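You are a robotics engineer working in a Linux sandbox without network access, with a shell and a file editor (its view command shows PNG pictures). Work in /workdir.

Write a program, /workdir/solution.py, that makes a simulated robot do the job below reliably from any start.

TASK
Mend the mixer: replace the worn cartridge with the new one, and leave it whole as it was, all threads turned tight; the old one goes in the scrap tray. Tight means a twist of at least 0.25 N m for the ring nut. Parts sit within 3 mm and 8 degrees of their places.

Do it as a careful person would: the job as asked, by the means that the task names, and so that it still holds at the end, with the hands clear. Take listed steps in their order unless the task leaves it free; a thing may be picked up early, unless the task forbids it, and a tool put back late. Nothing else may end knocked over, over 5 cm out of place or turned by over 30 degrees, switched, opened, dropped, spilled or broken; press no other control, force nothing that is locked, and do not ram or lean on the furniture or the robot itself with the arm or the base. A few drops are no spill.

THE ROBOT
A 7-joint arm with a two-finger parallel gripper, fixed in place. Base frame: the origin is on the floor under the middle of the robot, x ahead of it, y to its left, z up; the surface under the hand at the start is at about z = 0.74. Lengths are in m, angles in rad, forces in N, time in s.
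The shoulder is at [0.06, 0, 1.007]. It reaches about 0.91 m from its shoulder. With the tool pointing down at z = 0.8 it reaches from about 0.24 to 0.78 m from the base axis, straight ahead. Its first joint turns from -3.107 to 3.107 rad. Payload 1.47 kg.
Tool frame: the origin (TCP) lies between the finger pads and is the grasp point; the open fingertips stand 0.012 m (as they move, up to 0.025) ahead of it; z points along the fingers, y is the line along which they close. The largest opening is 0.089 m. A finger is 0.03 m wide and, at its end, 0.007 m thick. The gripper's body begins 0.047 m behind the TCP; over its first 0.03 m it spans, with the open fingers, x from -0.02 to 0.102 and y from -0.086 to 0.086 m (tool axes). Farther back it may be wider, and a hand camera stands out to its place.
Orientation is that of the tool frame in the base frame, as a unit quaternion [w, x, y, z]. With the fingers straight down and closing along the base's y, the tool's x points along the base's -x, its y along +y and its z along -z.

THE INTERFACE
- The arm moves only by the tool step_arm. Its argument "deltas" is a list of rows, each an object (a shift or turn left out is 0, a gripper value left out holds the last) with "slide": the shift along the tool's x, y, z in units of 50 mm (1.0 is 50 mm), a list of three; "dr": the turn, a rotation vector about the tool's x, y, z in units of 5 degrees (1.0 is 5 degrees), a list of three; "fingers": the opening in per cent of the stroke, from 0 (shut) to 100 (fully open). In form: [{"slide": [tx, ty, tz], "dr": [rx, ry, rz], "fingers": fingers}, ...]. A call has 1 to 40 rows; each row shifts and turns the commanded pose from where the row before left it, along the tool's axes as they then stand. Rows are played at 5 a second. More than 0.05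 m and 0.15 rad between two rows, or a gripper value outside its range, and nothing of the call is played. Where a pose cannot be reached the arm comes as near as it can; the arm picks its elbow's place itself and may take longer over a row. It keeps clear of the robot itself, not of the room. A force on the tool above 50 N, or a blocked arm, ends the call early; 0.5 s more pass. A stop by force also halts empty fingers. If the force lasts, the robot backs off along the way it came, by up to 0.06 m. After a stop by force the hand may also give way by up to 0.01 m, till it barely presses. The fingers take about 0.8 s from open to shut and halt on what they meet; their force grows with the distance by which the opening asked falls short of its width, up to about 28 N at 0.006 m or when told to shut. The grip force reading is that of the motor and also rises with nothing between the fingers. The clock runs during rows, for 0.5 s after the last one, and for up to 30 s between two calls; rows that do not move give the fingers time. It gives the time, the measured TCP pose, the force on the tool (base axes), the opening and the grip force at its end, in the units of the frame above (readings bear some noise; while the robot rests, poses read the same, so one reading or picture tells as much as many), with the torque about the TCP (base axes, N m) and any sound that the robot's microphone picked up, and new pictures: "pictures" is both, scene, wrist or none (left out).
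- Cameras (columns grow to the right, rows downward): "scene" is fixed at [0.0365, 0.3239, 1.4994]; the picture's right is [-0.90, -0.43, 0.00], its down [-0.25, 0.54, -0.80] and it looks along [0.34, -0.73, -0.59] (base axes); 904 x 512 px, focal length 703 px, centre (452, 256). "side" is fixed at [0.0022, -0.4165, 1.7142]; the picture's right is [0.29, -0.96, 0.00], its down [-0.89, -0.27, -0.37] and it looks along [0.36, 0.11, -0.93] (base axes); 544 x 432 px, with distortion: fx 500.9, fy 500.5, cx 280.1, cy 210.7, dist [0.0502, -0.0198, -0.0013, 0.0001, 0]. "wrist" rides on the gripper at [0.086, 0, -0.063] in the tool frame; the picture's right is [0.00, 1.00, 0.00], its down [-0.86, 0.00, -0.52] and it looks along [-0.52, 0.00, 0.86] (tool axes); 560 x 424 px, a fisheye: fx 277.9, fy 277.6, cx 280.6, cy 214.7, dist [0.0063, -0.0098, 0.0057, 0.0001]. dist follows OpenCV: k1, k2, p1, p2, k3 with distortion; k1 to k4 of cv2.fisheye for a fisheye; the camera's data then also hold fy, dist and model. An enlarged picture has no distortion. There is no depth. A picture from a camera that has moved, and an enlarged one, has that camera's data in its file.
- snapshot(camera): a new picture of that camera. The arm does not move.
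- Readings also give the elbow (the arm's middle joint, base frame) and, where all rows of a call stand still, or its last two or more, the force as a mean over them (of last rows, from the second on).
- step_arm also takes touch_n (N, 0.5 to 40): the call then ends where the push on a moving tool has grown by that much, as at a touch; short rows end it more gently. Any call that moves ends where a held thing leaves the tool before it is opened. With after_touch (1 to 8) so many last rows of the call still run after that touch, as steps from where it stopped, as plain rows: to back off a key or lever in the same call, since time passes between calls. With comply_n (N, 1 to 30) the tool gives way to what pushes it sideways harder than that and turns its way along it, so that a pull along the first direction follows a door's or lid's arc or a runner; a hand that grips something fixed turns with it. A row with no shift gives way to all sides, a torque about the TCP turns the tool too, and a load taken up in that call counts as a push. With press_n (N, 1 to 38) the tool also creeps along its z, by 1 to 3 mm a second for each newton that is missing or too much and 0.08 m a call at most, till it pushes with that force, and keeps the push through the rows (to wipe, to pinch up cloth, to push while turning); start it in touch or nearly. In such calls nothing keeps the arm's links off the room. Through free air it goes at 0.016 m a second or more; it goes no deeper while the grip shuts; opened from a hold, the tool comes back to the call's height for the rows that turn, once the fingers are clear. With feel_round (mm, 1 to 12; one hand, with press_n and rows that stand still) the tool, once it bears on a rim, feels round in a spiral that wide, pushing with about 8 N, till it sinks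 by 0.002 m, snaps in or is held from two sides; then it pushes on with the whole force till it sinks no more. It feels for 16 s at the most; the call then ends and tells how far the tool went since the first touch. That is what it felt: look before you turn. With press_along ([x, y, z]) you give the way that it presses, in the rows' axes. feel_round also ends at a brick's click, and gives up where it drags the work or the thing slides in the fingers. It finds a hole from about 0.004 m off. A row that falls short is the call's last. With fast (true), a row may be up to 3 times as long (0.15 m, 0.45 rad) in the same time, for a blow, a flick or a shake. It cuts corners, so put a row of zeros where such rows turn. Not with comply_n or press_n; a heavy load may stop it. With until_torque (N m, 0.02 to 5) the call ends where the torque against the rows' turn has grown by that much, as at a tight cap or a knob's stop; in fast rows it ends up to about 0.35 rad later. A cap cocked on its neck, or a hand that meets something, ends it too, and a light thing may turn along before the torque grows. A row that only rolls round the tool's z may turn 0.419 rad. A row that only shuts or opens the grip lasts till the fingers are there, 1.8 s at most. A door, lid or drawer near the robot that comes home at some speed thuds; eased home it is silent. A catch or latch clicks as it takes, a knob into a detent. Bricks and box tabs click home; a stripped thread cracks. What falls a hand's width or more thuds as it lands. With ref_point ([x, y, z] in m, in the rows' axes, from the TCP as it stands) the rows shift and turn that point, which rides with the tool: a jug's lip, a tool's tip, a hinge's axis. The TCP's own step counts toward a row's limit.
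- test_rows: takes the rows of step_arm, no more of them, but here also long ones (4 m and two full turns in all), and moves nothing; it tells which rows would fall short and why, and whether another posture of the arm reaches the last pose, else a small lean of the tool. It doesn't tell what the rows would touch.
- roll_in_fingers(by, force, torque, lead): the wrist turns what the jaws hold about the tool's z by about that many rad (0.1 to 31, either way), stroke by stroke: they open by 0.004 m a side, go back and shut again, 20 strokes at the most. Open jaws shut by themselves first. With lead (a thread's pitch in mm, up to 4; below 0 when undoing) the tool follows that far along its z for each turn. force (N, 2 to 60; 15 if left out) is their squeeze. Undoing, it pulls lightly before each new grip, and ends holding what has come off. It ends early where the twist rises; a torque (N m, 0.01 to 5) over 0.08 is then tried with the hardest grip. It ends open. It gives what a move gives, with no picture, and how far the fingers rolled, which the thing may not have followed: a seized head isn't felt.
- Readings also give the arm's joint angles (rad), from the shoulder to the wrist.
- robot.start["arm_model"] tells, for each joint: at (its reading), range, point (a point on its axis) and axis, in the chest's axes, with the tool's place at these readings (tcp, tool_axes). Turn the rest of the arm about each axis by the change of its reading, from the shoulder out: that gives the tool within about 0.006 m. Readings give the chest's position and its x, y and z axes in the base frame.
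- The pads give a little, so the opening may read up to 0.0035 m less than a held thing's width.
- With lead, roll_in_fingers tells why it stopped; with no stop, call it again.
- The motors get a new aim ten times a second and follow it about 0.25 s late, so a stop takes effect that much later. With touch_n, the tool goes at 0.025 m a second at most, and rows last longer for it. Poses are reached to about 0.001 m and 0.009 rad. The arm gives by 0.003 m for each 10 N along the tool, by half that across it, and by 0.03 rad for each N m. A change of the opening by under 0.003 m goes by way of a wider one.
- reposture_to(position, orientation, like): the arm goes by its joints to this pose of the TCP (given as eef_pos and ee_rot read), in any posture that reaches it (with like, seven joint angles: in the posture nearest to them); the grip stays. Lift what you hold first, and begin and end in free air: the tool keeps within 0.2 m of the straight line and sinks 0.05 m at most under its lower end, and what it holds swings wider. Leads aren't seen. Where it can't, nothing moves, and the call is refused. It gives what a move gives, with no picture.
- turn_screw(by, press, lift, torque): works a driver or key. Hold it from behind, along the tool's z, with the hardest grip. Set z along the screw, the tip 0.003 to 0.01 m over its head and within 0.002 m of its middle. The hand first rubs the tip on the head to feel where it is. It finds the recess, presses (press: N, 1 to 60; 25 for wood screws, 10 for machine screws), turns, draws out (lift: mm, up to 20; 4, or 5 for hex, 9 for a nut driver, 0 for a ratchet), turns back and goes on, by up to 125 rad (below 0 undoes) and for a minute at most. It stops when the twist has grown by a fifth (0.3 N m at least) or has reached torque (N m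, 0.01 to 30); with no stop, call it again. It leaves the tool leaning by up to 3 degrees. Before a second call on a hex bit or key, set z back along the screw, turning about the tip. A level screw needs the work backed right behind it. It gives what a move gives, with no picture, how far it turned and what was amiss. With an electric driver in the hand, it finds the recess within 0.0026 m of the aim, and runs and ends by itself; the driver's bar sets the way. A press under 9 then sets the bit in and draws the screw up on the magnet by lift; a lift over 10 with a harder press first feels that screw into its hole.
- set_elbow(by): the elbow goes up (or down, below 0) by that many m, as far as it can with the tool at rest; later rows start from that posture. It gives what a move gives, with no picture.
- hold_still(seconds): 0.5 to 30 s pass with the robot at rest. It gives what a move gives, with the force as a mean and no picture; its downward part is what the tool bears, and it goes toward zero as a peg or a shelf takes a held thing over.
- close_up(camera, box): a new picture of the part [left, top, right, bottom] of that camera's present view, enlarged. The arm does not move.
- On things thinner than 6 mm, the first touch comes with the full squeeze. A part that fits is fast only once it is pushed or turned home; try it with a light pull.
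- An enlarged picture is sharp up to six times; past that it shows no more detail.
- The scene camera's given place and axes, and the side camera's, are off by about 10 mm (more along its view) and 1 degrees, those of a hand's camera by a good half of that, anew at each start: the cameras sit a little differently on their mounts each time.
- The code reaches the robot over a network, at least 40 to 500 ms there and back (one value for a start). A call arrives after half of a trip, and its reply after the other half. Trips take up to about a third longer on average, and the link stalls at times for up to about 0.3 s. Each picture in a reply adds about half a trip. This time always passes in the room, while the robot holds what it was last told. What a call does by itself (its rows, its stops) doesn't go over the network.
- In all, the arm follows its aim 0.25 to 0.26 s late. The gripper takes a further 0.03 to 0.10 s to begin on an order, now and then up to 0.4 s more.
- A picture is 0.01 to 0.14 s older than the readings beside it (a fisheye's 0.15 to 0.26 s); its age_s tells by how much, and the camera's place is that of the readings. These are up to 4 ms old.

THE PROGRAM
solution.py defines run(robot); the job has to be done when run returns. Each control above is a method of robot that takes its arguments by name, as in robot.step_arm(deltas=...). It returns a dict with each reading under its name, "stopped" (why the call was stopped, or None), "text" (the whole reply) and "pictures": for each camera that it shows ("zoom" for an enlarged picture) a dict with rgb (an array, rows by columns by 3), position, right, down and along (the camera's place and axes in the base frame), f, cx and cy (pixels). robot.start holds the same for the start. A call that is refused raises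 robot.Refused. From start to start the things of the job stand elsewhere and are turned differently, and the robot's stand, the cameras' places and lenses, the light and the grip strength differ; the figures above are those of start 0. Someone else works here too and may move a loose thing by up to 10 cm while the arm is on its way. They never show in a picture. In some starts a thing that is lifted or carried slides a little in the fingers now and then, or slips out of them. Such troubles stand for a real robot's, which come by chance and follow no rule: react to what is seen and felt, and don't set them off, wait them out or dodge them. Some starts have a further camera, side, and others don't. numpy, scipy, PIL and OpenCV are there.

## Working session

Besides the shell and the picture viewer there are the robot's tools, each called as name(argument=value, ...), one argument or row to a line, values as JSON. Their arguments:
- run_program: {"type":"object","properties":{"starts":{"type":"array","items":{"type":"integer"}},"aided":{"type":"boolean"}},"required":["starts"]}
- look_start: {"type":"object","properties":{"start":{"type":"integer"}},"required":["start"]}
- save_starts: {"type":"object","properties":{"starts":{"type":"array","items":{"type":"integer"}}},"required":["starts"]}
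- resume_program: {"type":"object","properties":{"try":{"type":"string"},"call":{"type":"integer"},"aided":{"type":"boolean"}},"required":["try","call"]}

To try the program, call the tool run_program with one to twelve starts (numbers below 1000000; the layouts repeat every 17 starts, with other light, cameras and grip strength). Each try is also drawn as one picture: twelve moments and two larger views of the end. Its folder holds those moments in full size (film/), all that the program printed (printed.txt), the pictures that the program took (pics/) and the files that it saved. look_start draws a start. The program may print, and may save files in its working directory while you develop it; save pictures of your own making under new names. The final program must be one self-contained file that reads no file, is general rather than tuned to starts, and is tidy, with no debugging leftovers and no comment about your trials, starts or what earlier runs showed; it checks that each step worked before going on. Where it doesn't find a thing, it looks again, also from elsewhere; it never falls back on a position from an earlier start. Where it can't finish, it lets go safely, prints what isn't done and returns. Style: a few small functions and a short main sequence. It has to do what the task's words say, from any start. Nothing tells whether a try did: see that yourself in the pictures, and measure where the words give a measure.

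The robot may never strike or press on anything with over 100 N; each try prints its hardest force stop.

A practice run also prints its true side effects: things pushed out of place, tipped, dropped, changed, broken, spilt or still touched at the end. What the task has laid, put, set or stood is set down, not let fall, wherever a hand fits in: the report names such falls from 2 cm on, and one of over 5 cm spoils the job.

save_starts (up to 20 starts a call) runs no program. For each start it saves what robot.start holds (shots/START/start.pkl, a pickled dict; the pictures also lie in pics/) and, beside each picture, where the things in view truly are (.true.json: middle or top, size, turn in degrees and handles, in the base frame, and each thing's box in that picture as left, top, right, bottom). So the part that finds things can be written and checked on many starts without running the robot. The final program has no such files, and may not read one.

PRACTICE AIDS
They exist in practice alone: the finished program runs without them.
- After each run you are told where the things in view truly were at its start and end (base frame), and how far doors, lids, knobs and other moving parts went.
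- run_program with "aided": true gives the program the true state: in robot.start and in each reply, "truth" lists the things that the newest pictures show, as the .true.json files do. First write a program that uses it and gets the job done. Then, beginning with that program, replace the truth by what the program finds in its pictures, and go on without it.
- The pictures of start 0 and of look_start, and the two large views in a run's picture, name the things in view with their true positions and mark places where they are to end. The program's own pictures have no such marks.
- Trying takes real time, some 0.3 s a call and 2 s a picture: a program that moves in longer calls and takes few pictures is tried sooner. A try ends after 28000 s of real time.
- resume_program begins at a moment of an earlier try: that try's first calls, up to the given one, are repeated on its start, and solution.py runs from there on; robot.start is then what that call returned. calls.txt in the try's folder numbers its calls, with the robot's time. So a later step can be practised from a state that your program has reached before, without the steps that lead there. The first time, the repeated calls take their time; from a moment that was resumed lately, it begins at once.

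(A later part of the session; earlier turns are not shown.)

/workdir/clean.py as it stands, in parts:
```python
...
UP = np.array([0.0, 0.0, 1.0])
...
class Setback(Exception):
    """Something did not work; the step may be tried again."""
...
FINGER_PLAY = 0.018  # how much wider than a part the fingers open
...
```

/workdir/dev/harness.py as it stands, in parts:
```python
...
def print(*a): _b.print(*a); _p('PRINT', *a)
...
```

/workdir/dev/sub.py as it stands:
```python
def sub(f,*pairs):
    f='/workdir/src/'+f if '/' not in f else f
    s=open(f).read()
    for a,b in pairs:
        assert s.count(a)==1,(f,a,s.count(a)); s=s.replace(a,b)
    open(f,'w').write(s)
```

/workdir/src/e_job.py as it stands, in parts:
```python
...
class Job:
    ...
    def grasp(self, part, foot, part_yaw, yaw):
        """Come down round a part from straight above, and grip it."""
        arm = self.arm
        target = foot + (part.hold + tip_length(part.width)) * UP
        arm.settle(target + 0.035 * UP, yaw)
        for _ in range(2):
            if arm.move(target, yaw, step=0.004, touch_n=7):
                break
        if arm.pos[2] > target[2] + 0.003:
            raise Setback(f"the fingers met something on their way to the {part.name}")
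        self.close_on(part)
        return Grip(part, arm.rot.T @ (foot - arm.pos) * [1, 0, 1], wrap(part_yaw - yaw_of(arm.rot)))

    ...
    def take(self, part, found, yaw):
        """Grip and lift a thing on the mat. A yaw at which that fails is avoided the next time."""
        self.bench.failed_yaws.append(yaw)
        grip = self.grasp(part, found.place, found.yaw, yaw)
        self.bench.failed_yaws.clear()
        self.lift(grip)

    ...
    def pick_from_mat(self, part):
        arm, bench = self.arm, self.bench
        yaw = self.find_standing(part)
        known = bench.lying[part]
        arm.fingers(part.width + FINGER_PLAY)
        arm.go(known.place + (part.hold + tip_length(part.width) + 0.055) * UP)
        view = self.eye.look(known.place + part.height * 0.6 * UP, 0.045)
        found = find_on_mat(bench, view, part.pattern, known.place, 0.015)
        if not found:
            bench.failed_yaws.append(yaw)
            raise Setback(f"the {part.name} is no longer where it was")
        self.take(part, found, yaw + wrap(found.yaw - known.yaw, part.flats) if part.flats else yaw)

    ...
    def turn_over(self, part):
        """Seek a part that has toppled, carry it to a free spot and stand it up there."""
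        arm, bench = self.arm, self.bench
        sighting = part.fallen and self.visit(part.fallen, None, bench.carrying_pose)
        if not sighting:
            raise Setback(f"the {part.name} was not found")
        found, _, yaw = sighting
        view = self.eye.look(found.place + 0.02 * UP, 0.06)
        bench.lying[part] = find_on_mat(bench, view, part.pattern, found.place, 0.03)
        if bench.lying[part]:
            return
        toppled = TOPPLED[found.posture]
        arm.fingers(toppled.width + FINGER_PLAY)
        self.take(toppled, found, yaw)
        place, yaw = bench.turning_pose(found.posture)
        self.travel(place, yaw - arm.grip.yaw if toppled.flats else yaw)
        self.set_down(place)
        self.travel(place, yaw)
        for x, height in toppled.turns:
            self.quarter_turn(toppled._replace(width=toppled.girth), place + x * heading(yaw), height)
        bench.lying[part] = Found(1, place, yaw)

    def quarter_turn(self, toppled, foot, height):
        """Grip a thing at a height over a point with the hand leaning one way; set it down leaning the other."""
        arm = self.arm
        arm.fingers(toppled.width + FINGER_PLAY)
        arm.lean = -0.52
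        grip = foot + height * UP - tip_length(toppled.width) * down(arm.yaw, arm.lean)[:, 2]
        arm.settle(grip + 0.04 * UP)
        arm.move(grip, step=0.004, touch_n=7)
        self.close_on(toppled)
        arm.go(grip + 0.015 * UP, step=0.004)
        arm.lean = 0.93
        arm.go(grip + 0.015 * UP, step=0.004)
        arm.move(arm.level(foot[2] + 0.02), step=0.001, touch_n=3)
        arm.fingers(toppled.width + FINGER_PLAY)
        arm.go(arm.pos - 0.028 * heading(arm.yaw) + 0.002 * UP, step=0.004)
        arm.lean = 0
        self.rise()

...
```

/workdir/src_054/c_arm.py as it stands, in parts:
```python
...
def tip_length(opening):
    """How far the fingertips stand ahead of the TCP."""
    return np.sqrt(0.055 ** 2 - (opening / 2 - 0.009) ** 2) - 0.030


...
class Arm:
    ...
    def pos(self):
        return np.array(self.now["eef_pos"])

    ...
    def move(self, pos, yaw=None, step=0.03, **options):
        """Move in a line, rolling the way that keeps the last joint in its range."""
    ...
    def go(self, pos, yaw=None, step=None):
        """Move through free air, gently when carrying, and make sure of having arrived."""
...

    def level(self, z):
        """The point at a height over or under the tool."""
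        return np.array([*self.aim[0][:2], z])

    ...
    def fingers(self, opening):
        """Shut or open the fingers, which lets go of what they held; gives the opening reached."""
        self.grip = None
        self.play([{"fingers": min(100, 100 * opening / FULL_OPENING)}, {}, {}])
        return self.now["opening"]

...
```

run_program(
  starts=[1,2,3,7,8,11,14,16],
  aided=true,
)

```text
start 1: the program ran to its end; ended at 641 s after 331 calls; force stops 0; side effects: bb handle tipped; bb handle was pushed out of place; bb handle is still touched; picture: runs/058_start1/film.png
truly, at the start (base frame, m): new cartridge middle [0.659, 0.331, 0.777], turned 148.0 degrees; dome cover middle [0.465, 0.485, 0.843], turned 0.0 degrees; mixer handle middle [0.501, 0.485, 0.878], turned 0.0 degrees; scrap top [0.517, 0.345, 0.744], turned -92.0 degrees; carrier handle middle [0.227, 0.315, 0.828], turned 0.0 degrees
truly, at the end (base frame, m): new cartridge middle [0.659, 0.331, 0.777], turned 148.0 degrees; ring nut middle [0.465, 0.485, 0.837], turned 0.0 degrees; dome cover middle [0.465, 0.485, 0.843], turned 0.0 degrees; mixer handle middle [0.372, 0.389, 0.758], turned 42.0 degrees; worn cartridge middle [0.465, 0.485, 0.84], turned 0.0 degrees; scrap top [0.517, 0.345, 0.744], turned -92.0 degrees; pink hood middle [0.205, 0.405, 0.763], turned 0.0 degrees; yellow hood middle [0.205, 0.485, 0.763], turned 0.0 degrees; scrap tray middle [0.517, 0.345, 0.754], turned -92.0 degrees; vent insert middle [0.152, 0.309, 0.749], turned 13.0 degrees; carrier handle middle [0.163, 0.237, 0.752], turned -72.0 degrees; green hood middle [0.205, 0.57, 0.763], turned 0.0 degrees; green collar middle [0.09, 0.41, 0.749], turned 0.0 degrees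; vent insert middle [0.091, 0.315, 0.749], turned 0.0 degrees; vent insert middle [0.025, 0.315, 0.749], turned 0.0 degrees; pink collar middle [0.005, 0.41, 0.749], turned 0.0 degrees
DROPPED ([0.209, 0.341, 0.754], -152.0, 90)
Setback: dropped by the harness
Setback: the handle was not found
TURNED ([0.387, 0.328, 0.758], -16.0, 0)
END ([0.372, 0.389, 0.758], 42.0, 0)

start 2: the program ran to its end; ended at 755 s after 402 calls; force stops 0; side effects: none; picture: runs/058_start2/film.png
truly, at the start (base frame, m): new cartridge middle [0.302, -0.25, 0.777], turned 65.0 degrees; dome cover middle [0.435, -0.265, 0.843], turned -90.0 degrees; mixer handle middle [0.435, -0.301, 0.878], turned -90.0 degrees; scrap top [0.323, -0.363, 0.744], turned 12.0 degrees; scrap tray middle [0.323, -0.363, 0.754], turned 12.0 degrees; carrier handle middle [0.265, -0.027, 0.828], turned -90.0 degrees; tap leaflet middle [0.697, -0.307, 0.873], turned -90.0 degrees
truly, at the end (base frame, m): new cartridge middle [0.302, -0.25, 0.777], turned 65.0 degrees; ring nut middle [0.435, -0.265, 0.837], turned -90.0 degrees; dome cover middle [0.434, -0.265, 0.849], turned -86.0 degrees; mixer handle middle [0.47, -0.416, 0.758], turned -179.0 degrees; worn cartridge middle [0.435, -0.265, 0.84], turned -90.0 degrees; scrap top [0.323, -0.363, 0.744], turned 12.0 degrees; tap leaflet middle [0.697, -0.307, 0.873], turned -90.0 degrees; scrap tray middle [0.323, -0.363, 0.754], turned 12.0 degrees
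DROPPED ([0.25, -0.093, 0.753], 165.0, 175)
Setback: dropped by the harness
Setback: the handle was not found
TURNED ([0.496, -0.161, 0.754], -176.0, 90)
TURNED ([0.494, -0.182, 0.758], 167.0, 0)
END ([0.47, -0.416, 0.758], -179.0, 0)

start 3: the program ran to its end; ended at 743 s after 400 calls; force stops 0; side effects: bb handle tipped; bb handle on the floor; bb handle was pushed out of place; bb handle was dropped, not set down; picture: runs/058_start3/film.png
truly, at the start (base frame, m): new cartridge middle [0.554, 0.483, 0.777], turned 91.0 degrees; dome cover middle [0.365, 0.585, 0.843], turned 0.0 degrees; mixer handle middle [0.401, 0.585, 0.878], turned 0.0 degrees; scrap top [0.36, 0.434, 0.744], turned -20.0 degrees; carrier handle middle [0.127, 0.415, 0.828], turned 0.0 degrees; scrap tray middle [0.36, 0.434, 0.754], turned -20.0 degrees
truly, at the end (base frame, m): new cartridge middle [0.554, 0.483, 0.777], turned 91.0 degrees; dome cover middle [0.365, 0.585, 0.843], turned 0.0 degrees; mixer handle middle [0.285, 0.492, 0.753], turned 49.0 degrees; worn cartridge middle [0.365, 0.585, 0.84], turned 0.0 degrees; scrap top [0.374, 0.433, 0.744], turned -21.0 degrees; scrap tray middle [0.374, 0.433, 0.754], turned -21.0 degrees; tap leaflet middle [0.385, 0.859, 0.873], turned 1.0 degrees; yellow hood middle [0.105, 0.585, 0.763], turned 0.0 degrees; pink hood middle [0.105, 0.505, 0.763], turned 0.0 degrees; green hood middle [0.105, 0.67, 0.763], turned 0.0 degrees; vent insert middle [0.057, 0.415, 0.749], turned 0.0 degrees
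DROPPED ([0.269, 0.59, 0.758], 59.0, 0)
Setback: dropped by the harness
DROPPED ([0.227, 0.427, 0.753], -12.0, 175)
Setback: dropped by the harness
Setback: the toppled handle slipped out of the fingers
Setback: the toppled handle is not between the fingers as it should be
Setback: the toppled handle is not between the fingers as it should be
Setback: the toppled handle is not between the fingers as it should be
Not done: take off the handle; take off the dome; unscrew the ring nut; put the worn cartridge in the scrap tray; put in the new cartridge; screw the ring nut tight; put on the dome; put on the handle

start 7: the program ran to its end; ended at 394 s after 208 calls; force stops 0; side effects: none; picture: runs/058_start7/film.png
truly, at the start (base frame, m): new cartridge middle [0.3, -0.529, 0.777], turned -108.0 degrees; dome cover middle [0.435, -0.365, 0.843], turned -90.0 degrees; mixer handle middle [0.435, -0.401, 0.878], turned -90.0 degrees; scrap top [0.476, -0.497, 0.744], turned -154.0 degrees; carrier handle middle [0.265, -0.127, 0.828], turned -90.0 degrees; pink hood middle [0.355, -0.105, 0.763], turned -90.0 degrees; yellow hood middle [0.435, -0.105, 0.763], turned -90.0 degrees; green collar middle [0.36, 0.01, 0.749], turned -90.0 degrees; green hood middle [0.52, -0.105, 0.763], turned -90.0 degrees; vent insert middle [0.265, -0.057, 0.749], turned -90.0 degrees; vent insert middle [0.265, 0.009, 0.749], turned -90.0 degrees; pink collar middle [0.36, 0.095, 0.749], turned -90.0 degrees; vent insert middle [0.265, 0.075, 0.749], turned -90.0 degrees; bottle carrier middle [0.482, 0.095, 0.753], turned -90.0 degrees
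truly, at the end (base frame, m): new cartridge middle [0.3, -0.529, 0.777], turned -108.0 degrees; ring nut middle [0.435, -0.365, 0.837], turned -90.0 degrees; dome cover middle [0.435, -0.365, 0.843], turned -90.0 degrees; mixer handle middle [0.298, -0.229, 0.758], turned 135.0 degrees; worn cartridge middle [0.435, -0.365, 0.84], turned -90.0 degrees; scrap top [0.476, -0.497, 0.744], turned -154.0 degrees; carrier handle middle [0.265, -0.127, 0.828], turned -90.0 degrees; pink hood middle [0.355, -0.105, 0.763], turned -90.0 degrees; yellow hood middle [0.435, -0.105, 0.763], turned -90.0 degrees; vent insert middle [0.265, -0.057, 0.749], turned -90.0 degrees; green hood middle [0.52, -0.105, 0.763], turned -90.0 degrees; green collar middle [0.36, 0.01, 0.749], turned -90.0 degrees; vent insert middle [0.265, 0.009, 0.749], turned -90.0 degrees; scrap tray middle [0.476, -0.497, 0.754], turned -154.0 degrees; vent insert middle [0.265, 0.075, 0.749], turned -90.0 degrees; tap leaflet middle [0.689, -0.37, 0.873], turned -95.0 degrees
DROPPED ([0.297, -0.359, 0.754], -39.0, 90)
Setback: dropped by the harness
TURNED ([0.349, -0.375, 0.758], -20.0, 0)
Setback: the handle is no longer where it was
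END ([0.298, -0.229, 0.758], 135.0, 0)

start 8: the program ran to its end; ended at 1680 s after 800 calls; force stops 0; side effects: bb hood pink was pushed out of place; picture: runs/058_start8/film.png
truly, at the start (base frame, m): new cartridge middle [0.365, 0.438, 0.777], turned -15.0 degrees; dome cover middle [0.415, 0.535, 0.843], turned 0.0 degrees; mixer handle middle [0.451, 0.535, 0.878], turned 0.0 degrees; scrap top [0.546, 0.433, 0.744], turned -82.0 degrees; scrap tray middle [0.546, 0.433, 0.754], turned -82.0 degrees; carrier handle middle [0.177, 0.365, 0.828], turned 0.0 degrees
truly, at the end (base frame, m): new cartridge middle [0.368, 0.439, 0.777], turned -14.0 degrees; dome cover middle [0.415, 0.535, 0.843], turned 0.0 degrees; mixer handle middle [0.243, 0.415, 0.753], turned -143.0 degrees; worn cartridge middle [0.415, 0.535, 0.84], turned 0.0 degrees; scrap top [0.546, 0.433, 0.744], turned -82.0 degrees; scrap tray middle [0.546, 0.433, 0.754], turned -82.0 degrees; tap leaflet middle [0.423, 0.801, 0.873], turned 16.0 degrees; carrier handle middle [0.177, 0.365, 0.828], turned 0.0 degrees; yellow hood middle [0.156, 0.541, 0.763], turned 0.0 degrees; green hood middle [0.155, 0.62, 0.763], turned 0.0 degrees; pink hood middle [0.106, 0.404, 0.763], turned 69.0 degrees; vent insert middle [0.107, 0.364, 0.749], turned 0.0 degrees
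DROPPED ([0.138, 0.463, 0.753], -151.0, 175)
Setback: dropped by the harness
Setback: the handle was not found
Setback: the handle was not found
Setback: the handle was not found
TURNED ([0.275, 0.381, 0.754], -131.0, 90)
TURNED ([0.286, 0.362, 0.758], -148.0, 0)
Setback: the handle slipped out of the fingers
TURNED ([0.276, 0.381, 0.754], -132.0, 90)
Setback: the toppled handle slipped out of the fingers
Not done: take off the handle; take off the dome; unscrew the ring nut; put the worn cartridge in the scrap tray; put in the new cartridge; screw the ring nut tight; put on the dome; put on the handle

start 11: the program ran to its end; ended at 216 s after 125 calls; force stops 5, the hardest at 65 N; side effects: none; picture: runs/058_start11/film.png
truly, at the start (base frame, m): new cartridge middle [0.321, -0.361, 0.777], turned -68.0 degrees; dome cover middle [0.435, -0.465, 0.843], turned -90.0 degrees; mixer handle middle [0.435, -0.501, 0.878], turned -90.0 degrees; scrap top [0.295, -0.555, 0.744], turned -163.0 degrees; carrier handle middle [0.265, -0.227, 0.828], turned -90.0 degrees; pink hood middle [0.355, -0.205, 0.763], turned -90.0 degrees; scrap tray middle [0.295, -0.555, 0.754], turned -163.0 degrees; yellow hood middle [0.435, -0.205, 0.763], turned -90.0 degrees; vent insert middle [0.265, -0.157, 0.749], turned -90.0 degrees; green hood middle [0.52, -0.205, 0.763], turned -90.0 degrees; vent insert middle [0.265, -0.091, 0.749], turned -90.0 degrees
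truly, at the end (base frame, m): new cartridge middle [0.321, -0.361, 0.777], turned -68.0 degrees; ring nut middle [0.435, -0.465, 0.837], turned -101.0 degrees; dome cover middle [0.435, -0.467, 0.852], turned -108.0 degrees; mixer handle middle [0.411, -0.385, 0.758], turned 172.0 degrees; worn cartridge middle [0.435, -0.465, 0.84], turned -90.0 degrees; scrap top [0.295, -0.555, 0.744], turned -163.0 degrees; scrap tray middle [0.295, -0.555, 0.754], turned -163.0 degrees; tap leaflet middle [0.713, -0.467, 0.873], turned -105.0 degrees; carrier handle middle [0.265, -0.227, 0.828], turned -90.0 degrees; yellow hood middle [0.435, -0.205, 0.763], turned -90.0 degrees; pink hood middle [0.355, -0.205, 0.763], turned -90.0 degrees; green hood middle [0.52, -0.205, 0.763], turned -90.0 degrees; vent insert middle [0.265, -0.157, 0.749], turned -90.0 degrees
DROPPED ([0.411, -0.385, 0.758], 172.0, 0)
Setback: dropped by the harness
Setback: the hand did not get to [ 0.446 -0.39   0.803]
Setback: the hand did not get to [ 0.447 -0.39   0.823]
Setback: the hand did not get to [ 0.446 -0.39   0.803]
Setback: the hand did not get to [ 0.447 -0.39   0.803]
Setback: the hand did not get to [ 0.446 -0.39   0.803]
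Not done: take off the handle; take off the dome; unscrew the ring nut; put the worn cartridge in the scrap tray; put in the new cartridge; screw the ring nut tight; put on the dome; put on the handle

start 14: the program ran to its end; ended at 788 s after 495 calls; force stops 0; side effects: none; picture: runs/058_start14/film.png
truly, at the start (base frame, m): new cartridge middle [0.398, -0.529, 0.777], turned 131.0 degrees; dome cover middle [0.435, -0.415, 0.843], turned -90.0 degrees; mixer handle middle [0.435, -0.451, 0.878], turned -90.0 degrees; scrap top [0.299, -0.346, 0.744], turned 84.0 degrees; carrier handle middle [0.265, -0.177, 0.828], turned -90.0 degrees; scrap tray middle [0.299, -0.346, 0.754], turned 84.0 degrees
truly, at the end (base frame, m): new cartridge middle [0.398, -0.529, 0.777], turned 131.0 degrees; dome cover middle [0.435, -0.415, 0.843], turned -90.0 degrees; mixer handle middle [0.587, -0.273, 0.754], turned -33.0 degrees; worn cartridge middle [0.435, -0.415, 0.84], turned -90.0 degrees; scrap top [0.299, -0.346, 0.744], turned 84.0 degrees; scrap tray middle [0.299, -0.346, 0.754], turned 84.0 degrees; carrier handle middle [0.265, -0.177, 0.828], turned -90.0 degrees; tap leaflet middle [0.741, -0.42, 0.873], turned -92.0 degrees; yellow hood middle [0.435, -0.155, 0.763], turned -90.0 degrees; pink hood middle [0.355, -0.155, 0.763], turned -90.0 degrees; green hood middle [0.52, -0.155, 0.763], turned -90.0 degrees; vent insert middle [0.265, -0.107, 0.749], turned -90.0 degrees
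DROPPED ([0.569, -0.328, 0.758], -121.0, 0)
Setback: dropped by the harness
DROPPED ([0.587, -0.273, 0.754], -33.0, 90)
Setback: dropped by the harness
Setback: the handle was not found
Setback: the handle was not found
Setback: the handle was not found
Setback: the handle was not found
Not done: take off the handle; take off the dome; unscrew the ring nut; put the worn cartridge in the scrap tray; put in the new cartridge; screw the ring nut tight; put on the dome; put on the handle

start 16: the program ran to its end; ended at 395 s after 207 calls; force stops 0; side effects: none; picture: runs/058_start16/film.png
truly, at the start (base frame, m): new cartridge middle [0.32, -0.602, 0.777], turned -159.0 degrees; dome cover middle [0.435, -0.465, 0.843], turned -90.0 degrees; mixer handle middle [0.435, -0.501, 0.878], turned -90.0 degrees; scrap top [0.287, -0.435, 0.744], turned 58.0 degrees; carrier handle middle [0.265, -0.227, 0.828], turned -90.0 degrees; scrap tray middle [0.287, -0.435, 0.754], turned 58.0 degrees
truly, at the end (base frame, m): new cartridge middle [0.32, -0.602, 0.777], turned -159.0 degrees; dome cover middle [0.435, -0.465, 0.843], turned -90.0 degrees; mixer handle middle [0.36, -0.333, 0.758], turned 179.0 degrees; worn cartridge middle [0.435, -0.465, 0.84], turned -90.0 degrees; scrap top [0.287, -0.435, 0.744], turned 58.0 degrees; carrier handle middle [0.265, -0.227, 0.828], turned -90.0 degrees; pink hood middle [0.355, -0.205, 0.763], turned -90.0 degrees; yellow hood middle [0.435, -0.205, 0.763], turned -90.0 degrees; scrap tray middle [0.287, -0.435, 0.754], turned 58.0 degrees; green hood middle [0.52, -0.205, 0.763], turned -90.0 degrees; vent insert middle [0.265, -0.157, 0.749], turned -90.0 degrees; green collar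 middle [0.36, -0.09, 0.749], turned -90.0 degrees; vent insert middle [0.265, -0.091, 0.749], turned -90.0 degrees; tap leaflet middle [0.713, -0.464, 0.873], turned -100.0 degrees; pink collar middle [0.36, -0.005, 0.749], turned -90.0 degrees; vent insert middle [0.265, -0.025, 0.749], turned -90.0 degrees
DROPPED ([0.475, -0.333, 0.754], -132.0, 90)
Setback: dropped by the harness
TURNED ([0.445, -0.3, 0.758], 100.0, 0)
Setback: the handle slipped out of the fingers
END ([0.36, -0.333, 0.758], 179.0, 0)
```

```bash
cd /workdir; echo 3; grep -B3 "not between" runs/058_start3/log.txt | grep -v ^PIC | cut -c1-170 | head -12;  grep "FIND.*toppled" runs/058_start3/log.txt | grep -v none; echo 14;  grep "FIND.*toppled" runs/058_start14/log.txt | grep -v none | head; echo 8; grep "FIND.*toppled\|^PRINT" runs/058_start8/log.txt | grep -v none | head -30; echo 1;  grep "FIND.*toppled\|^PRINT" runs/058_start1/log.txt | grep -v none | head -30; echo 2; python3 - <<'EOF'
import json,re
last=None
for l in open('/workdir/runs/058_start2/log.txt'):
    if l.startswith('PIC'):
        j=json.loads(l[4:]); d=j['truth'].get('dome cover')
        if d and d['centre']!=last: last=d['centre']; print(j['n'], j['tag'], last)
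    elif l.startswith('  #'):
        F=[float(x) for x in re.search(r'F \[(.*?)\]',l).group(1).split(',')]
        if max(map(abs,F))>4 or 'pop' in l: print(l[:200].rstrip())
EOF
```

```text
3
  #232 step pick_from_mat>turn_over>quarter_turn t426 [0.2749, 0.4365, 0.8198] y-89.9 F [0.3, 0.1, -1.0] T 0.02 o 0.0554 j 1.328 0.171 -0.176 2.419 1.279 0.237 1.517  
  #233 step pick_from_mat>turn_over>quarter_turn touch_n t429 [0.2764, 0.4362, 0.7949] y-90.0 F [0.2, -0.5, -0.1] T -0.01 o 0.0554 j 1.297 0.25 -0.138 2.381 1.468 0.225 1
  #234 step pick_from_mat>turn_over>quarter_turn t431 [0.2754, 0.4362, 0.7955] y-90.0 F [0.0, -1.3, 0.1] T 0.0 o 0.0003 j 1.297 0.248 -0.134 2.382 1.477 0.223 1.326  
PRINT Setback: the toppled handle is not between the fingers as it should be
--
  #316 step pick_from_mat>turn_over>quarter_turn t580 [0.2752, 0.436, 0.8203] y-89.9 F [-0.3, -1.1, -0.6] T 0.0 o 0.0554 j 1.367 0.171 -0.213 2.421 1.293 0.239 1.508  
  #317 step pick_from_mat>turn_over>quarter_turn touch_n t583 [0.2757, 0.4372, 0.7923] y-89.9 F [0.6, 0.0, 0.8] T 0.04 o 0.0554 j 1.333 0.262 -0.171 2.375 1.487 0.232 1.3
  #318 step pick_from_mat>turn_over>quarter_turn t584 [0.2747, 0.4368, 0.7918] y-89.9 F [-0.1, -0.2, 0.1] T 0.01 o 0.0004 j 1.328 0.26 -0.171 2.377 1.485 0.241 1.323  sto
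PRINT Setback: the toppled handle is not between the fingers as it should be
--
  #395 step pick_from_mat>turn_over>quarter_turn t731 [0.2751, 0.4367, 0.8196] y-90.0 F [-0.7, -0.9, -0.7] T 0.01 o 0.0557 j 1.353 0.173 -0.199 2.417 1.311 0.241 1.491  
  #396 step pick_from_mat>turn_over>quarter_turn touch_n t734 [0.2749, 0.4371, 0.7906] y-90.1 F [-0.3, 0.6, 0.3] T 0.02 o 0.0557 j 1.323 0.264 -0.159 2.374 1.497 0.23 1.3
FIND 143 toppled reach 0.250 0.61 [0.195  0.4361 0.7397] 
FIND 147 toppled reach 0.110 0.62 [0.1927 0.4341 0.7397] 
FIND 206 toppled reach 0.250 0.59 [0.1977 0.4311 0.7397] 
FIND 210 toppled reach 0.110 0.65 [0.1957 0.4294 0.7397] 
FIND 285 toppled reach 0.250 0.75 [0.2642 0.4639 0.7397] 
FIND 289 toppled reach 0.110 0.81 [0.263  0.4634 0.7397] 
FIND 369 toppled reach 0.250 0.75 [0.2595 0.4719 0.7397] 
FIND 373 toppled reach 0.110 0.62 [0.2567 0.4719 0.7397] 
14
8
PRINT DROPPED ([0.138, 0.463, 0.753], -151.0, 175)
PRINT Setback: dropped by the harness
PRINT Setback: the handle was not found
PRINT Setback: the handle was not found
PRINT Setback: the handle was not found
FIND 469 toppled reach 0.320 0.50 [0.1755 0.4825 0.7399] 
FIND 474 toppled reach 0.110 0.65 [0.1697 0.4807 0.7399] 
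PRINT TURNED ([0.275, 0.381, 0.754], -131.0, 90)
FIND 563 toppled reach 0.250 0.65 [0.3045 0.409  0.7399] 
FIND 567 toppled reach 0.110 0.76 [0.3042 0.4075 0.7399] 
PRINT TURNED ([0.286, 0.362, 0.758], -148.0, 0)
PRINT Setback: the handle slipped out of the fingers
FIND 685 toppled reach 0.250 0.57 [0.21   0.5017 0.7399] 
FIND 689 toppled reach 0.110 0.54 [0.207  0.501  0.7399] 
PRINT TURNED ([0.276, 0.381, 0.754], -132.0, 90)
FIND 782 toppled reach 0.250 0.60 [0.3067 0.409  0.7399] 
FIND 786 toppled reach 0.110 0.72 [0.3065 0.407  0.7399] 
PRINT Setback: the toppled handle slipped out of the fingers
PRINT Not done: take off the handle; take off the dome; unscrew the ring nut; put the worn cartridge in the scrap tray; put in the new cartridge; screw the ring nut tight; put on the dome; put on the handle
1
PRINT DROPPED ([0.209, 0.341, 0.754], -152.0, 90)
PRINT Setback: dropped by the harness
FIND 126 toppled reach 0.250 0.55 [0.2481 0.3537 0.7398] 
FIND 143 toppled reach 0.320 0.53 [0.2506 0.3552 0.7398] 
PRINT Setback: the handle was not found
FIND 235 toppled reach 0.250 0.55 [0.2484 0.3542 0.7398] 
FIND 252 toppled reach 0.320 0.54 [0.2506 0.3557 0.7398] 
FIND 257 toppled reach 0.110 0.51 [0.2434 0.3539 0.7398] 
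FIND 260 toppled reach 0.110 0.51 [0.2431 0.3539 0.7398] 
PRINT TURNED ([0.387, 0.328, 0.758], -16.0, 0)
PRINT END ([0.372, 0.389, 0.758], 42.0, 0)
2
3 survey>survey>find_mixer [0.435, -0.265, 0.843]
  #42 step survey>survey>feel_top>feel_top press_n t59 [0.4349, -0.2655, 0.9108] y-149.5 F [-2.3, 1.6, 9.7] T 0.0 o 0.0 j -0.147 1.993
  #50 step pick_from_mixer>feel_top>feel_top press_n t87 [0.4353, -0.2653, 0.9106] y-89.9 F [-3.3, 2.8, 10.7] T 0.0 o 0.0 j -0.171 0.946
  #57 step pick_from_mixer>lift t98 [0.4347, -0.2645, 0.8987] y-89.8 F [1.0, -0.8, -1.4] T 0.02 o 0.0375 j -0.176 0.944 pop
  #170 step pick_from_mixer>feel_top>feel_top press_n t299 [0.435, -0.2648, 0.9022] y-89.9 F [-2.7, 3.7, 9.4] T 0.02 o 0.0001 j -0.187 0.946
  #369 step pick_from_mixer>pick_from_mat>turn_over>quarter_turn t692 [0.5374, -0.2261, 0.7699] y90.2 F [7.9, 1.7, 0.4] T 0.09 o 0.0543 j -0.942 0.984 0.325 1.339 0.41 1.492 -2.416
  #370 step pick_from_mixer>pick_from_mat>turn_over>quarter_turn t694 [0.5345, -0.2306, 0.9585] y89.8 F [0.5, 0.1, -0.9] T -0.02 o 0.0554 j -0.674 0.204 0.237 1.819 -0.045 1.124 -1.988 pop
371 pick_from_mixer>pick_from_mat>turn_over [0.434, -0.265, 0.849]
```

```bash
cd /workdir; grep -E "^  #(231|232|233|317|318|396) " runs/058_start3/log.txt | cut -c60-300; grep "^POSE" runs/058_start3/log.txt | tail -4;  grep "^POSE" runs/058_start2/log.txt | tail -7; grep "^POSE\|N$" runs/058_start11/log.txt | tail -5
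```

```text
62, 0.4357, 0.8194] y-89.9 F [-0.7, -0.3, -1.3] T -0.03 o 0.0554 j 1.325 0.173 -0.176 2.419 1.288 0.241 1.504  
49, 0.4365, 0.8198] y-89.9 F [0.3, 0.1, -1.0] T 0.02 o 0.0554 j 1.328 0.171 -0.176 2.419 1.279 0.237 1.517  
29 [0.2764, 0.4362, 0.7949] y-90.0 F [0.2, -0.5, -0.1] T -0.01 o 0.0554 j 1.297 0.25 -0.138 2.381 1.468 0.225 1.332  stopped in row 9: the force on the tool changed by as much as was aske
83 [0.2757, 0.4372, 0.7923] y-89.9 F [0.6, 0.0, 0.8] T 0.04 o 0.0554 j 1.333 0.262 -0.171 2.375 1.487 0.232 1.321  stopped in row 10: the force on the tool changed by as much as was ask
47, 0.4368, 0.7918] y-89.9 F [-0.1, -0.2, 0.1] T 0.01 o 0.0004 j 1.328 0.26 -0.171 2.377 1.485 0.241 1.323  stopped in row 2: the held thing left the tool; the commanded pose is 
34 [0.2749, 0.4371, 0.7906] y-90.1 F [-0.3, 0.6, 0.3] T 0.02 o 0.0557 j 1.323 0.264 -0.159 2.374 1.497 0.23 1.312  stopped in row 10: the force on the tool changed by as much as was ask
POSE toppled handle 1 [-0.101 -0.122] yaw 38 room 0.009
POSE toppled handle 1425 [-0.09 -0.14] yaw -90 room -0.013
POSE toppled handle 1 [-0.106 -0.114] yaw -170 room -0.007
POSE toppled handle 1425 [-0.09 -0.14] yaw -90 room -0.013
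POSE handle 1 [-0.07  0.1 ] yaw 180 room -0.008
POSE toppled handle 1 [-0.103  0.093] yaw 87 room -0.025
POSE toppled handle 1 [-0.101  0.101] yaw 87 room -0.033
POSE toppled handle 1451 [-0.07  0.1 ] yaw 180 room -0.003
POSE handle 1 [-0.07  0.1 ] yaw 180 room -0.008
POSE handle 1 [-0.075  0.095] yaw 76 room -0.033
POSE handle 1451 [0.15  0.069] yaw 90 room 0.010
POSE handle 1 [-0.073  0.011] yaw 82 room -0.040
POSE handle 1 [-0.075  0.011] yaw -98 room -0.038
POSE handle 1 [-0.075  0.013] yaw -98 room -0.038
POSE handle 1 [-0.075  0.013] yaw 82 room -0.038
POSE handle 1 [-0.074  0.011] yaw -98 room -0.039
```

```bash
cd /workdir; cat > /tmp/e5.py <<'EOF'
exec(open('/workdir/dev/sub.py').read())
sub('c_arm.py',
 ('''    def level(self, z):
''', '''    def sink(self, pos, yaw=None):
        """Go down slowly to a pose, stopping at whatever is in the way."""
        for _ in range(3):
            if self.move(pos, yaw, step=0.004, touch_n=7):
                break
        if self.pos[2] > pos[2] + 0.003:
            raise Setback("the hand met something on its way down")

    def level(self, z):
'''))
sub('e_job.py',
 ('''        for _ in range(2):
            if arm.move(target, yaw, step=0.004, touch_n=7):
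                break
        if arm.pos[2] > target[2] + 0.003:
            raise Setback(f"the fingers met something on their way to the {part.name}")
''', '''        arm.sink(target, yaw)
'''),
 ('''        arm.move(grip, step=0.004, touch_n=7)
''', '''        arm.sink(grip)
'''),
 ('''        arm.go(known.place + (part.hold + tip_length(part.width) + 0.055) * UP)
''', '''        arm.sink(known.place + (part.hold + tip_length(part.width) + 0.055) * UP)
'''),
 ('''        arm.fingers(toppled.width + FINGER_PLAY)
        self.take(toppled, found, yaw)
''', '''        arm.fingers(toppled.width + FINGER_PLAY)
        arm.sink(found.place + 0.08 * UP)
        self.take(toppled, found, yaw)
'''))
EOF
python3 /tmp/e5.py; dev/build.sh
```

```text
1126 clean.py
```

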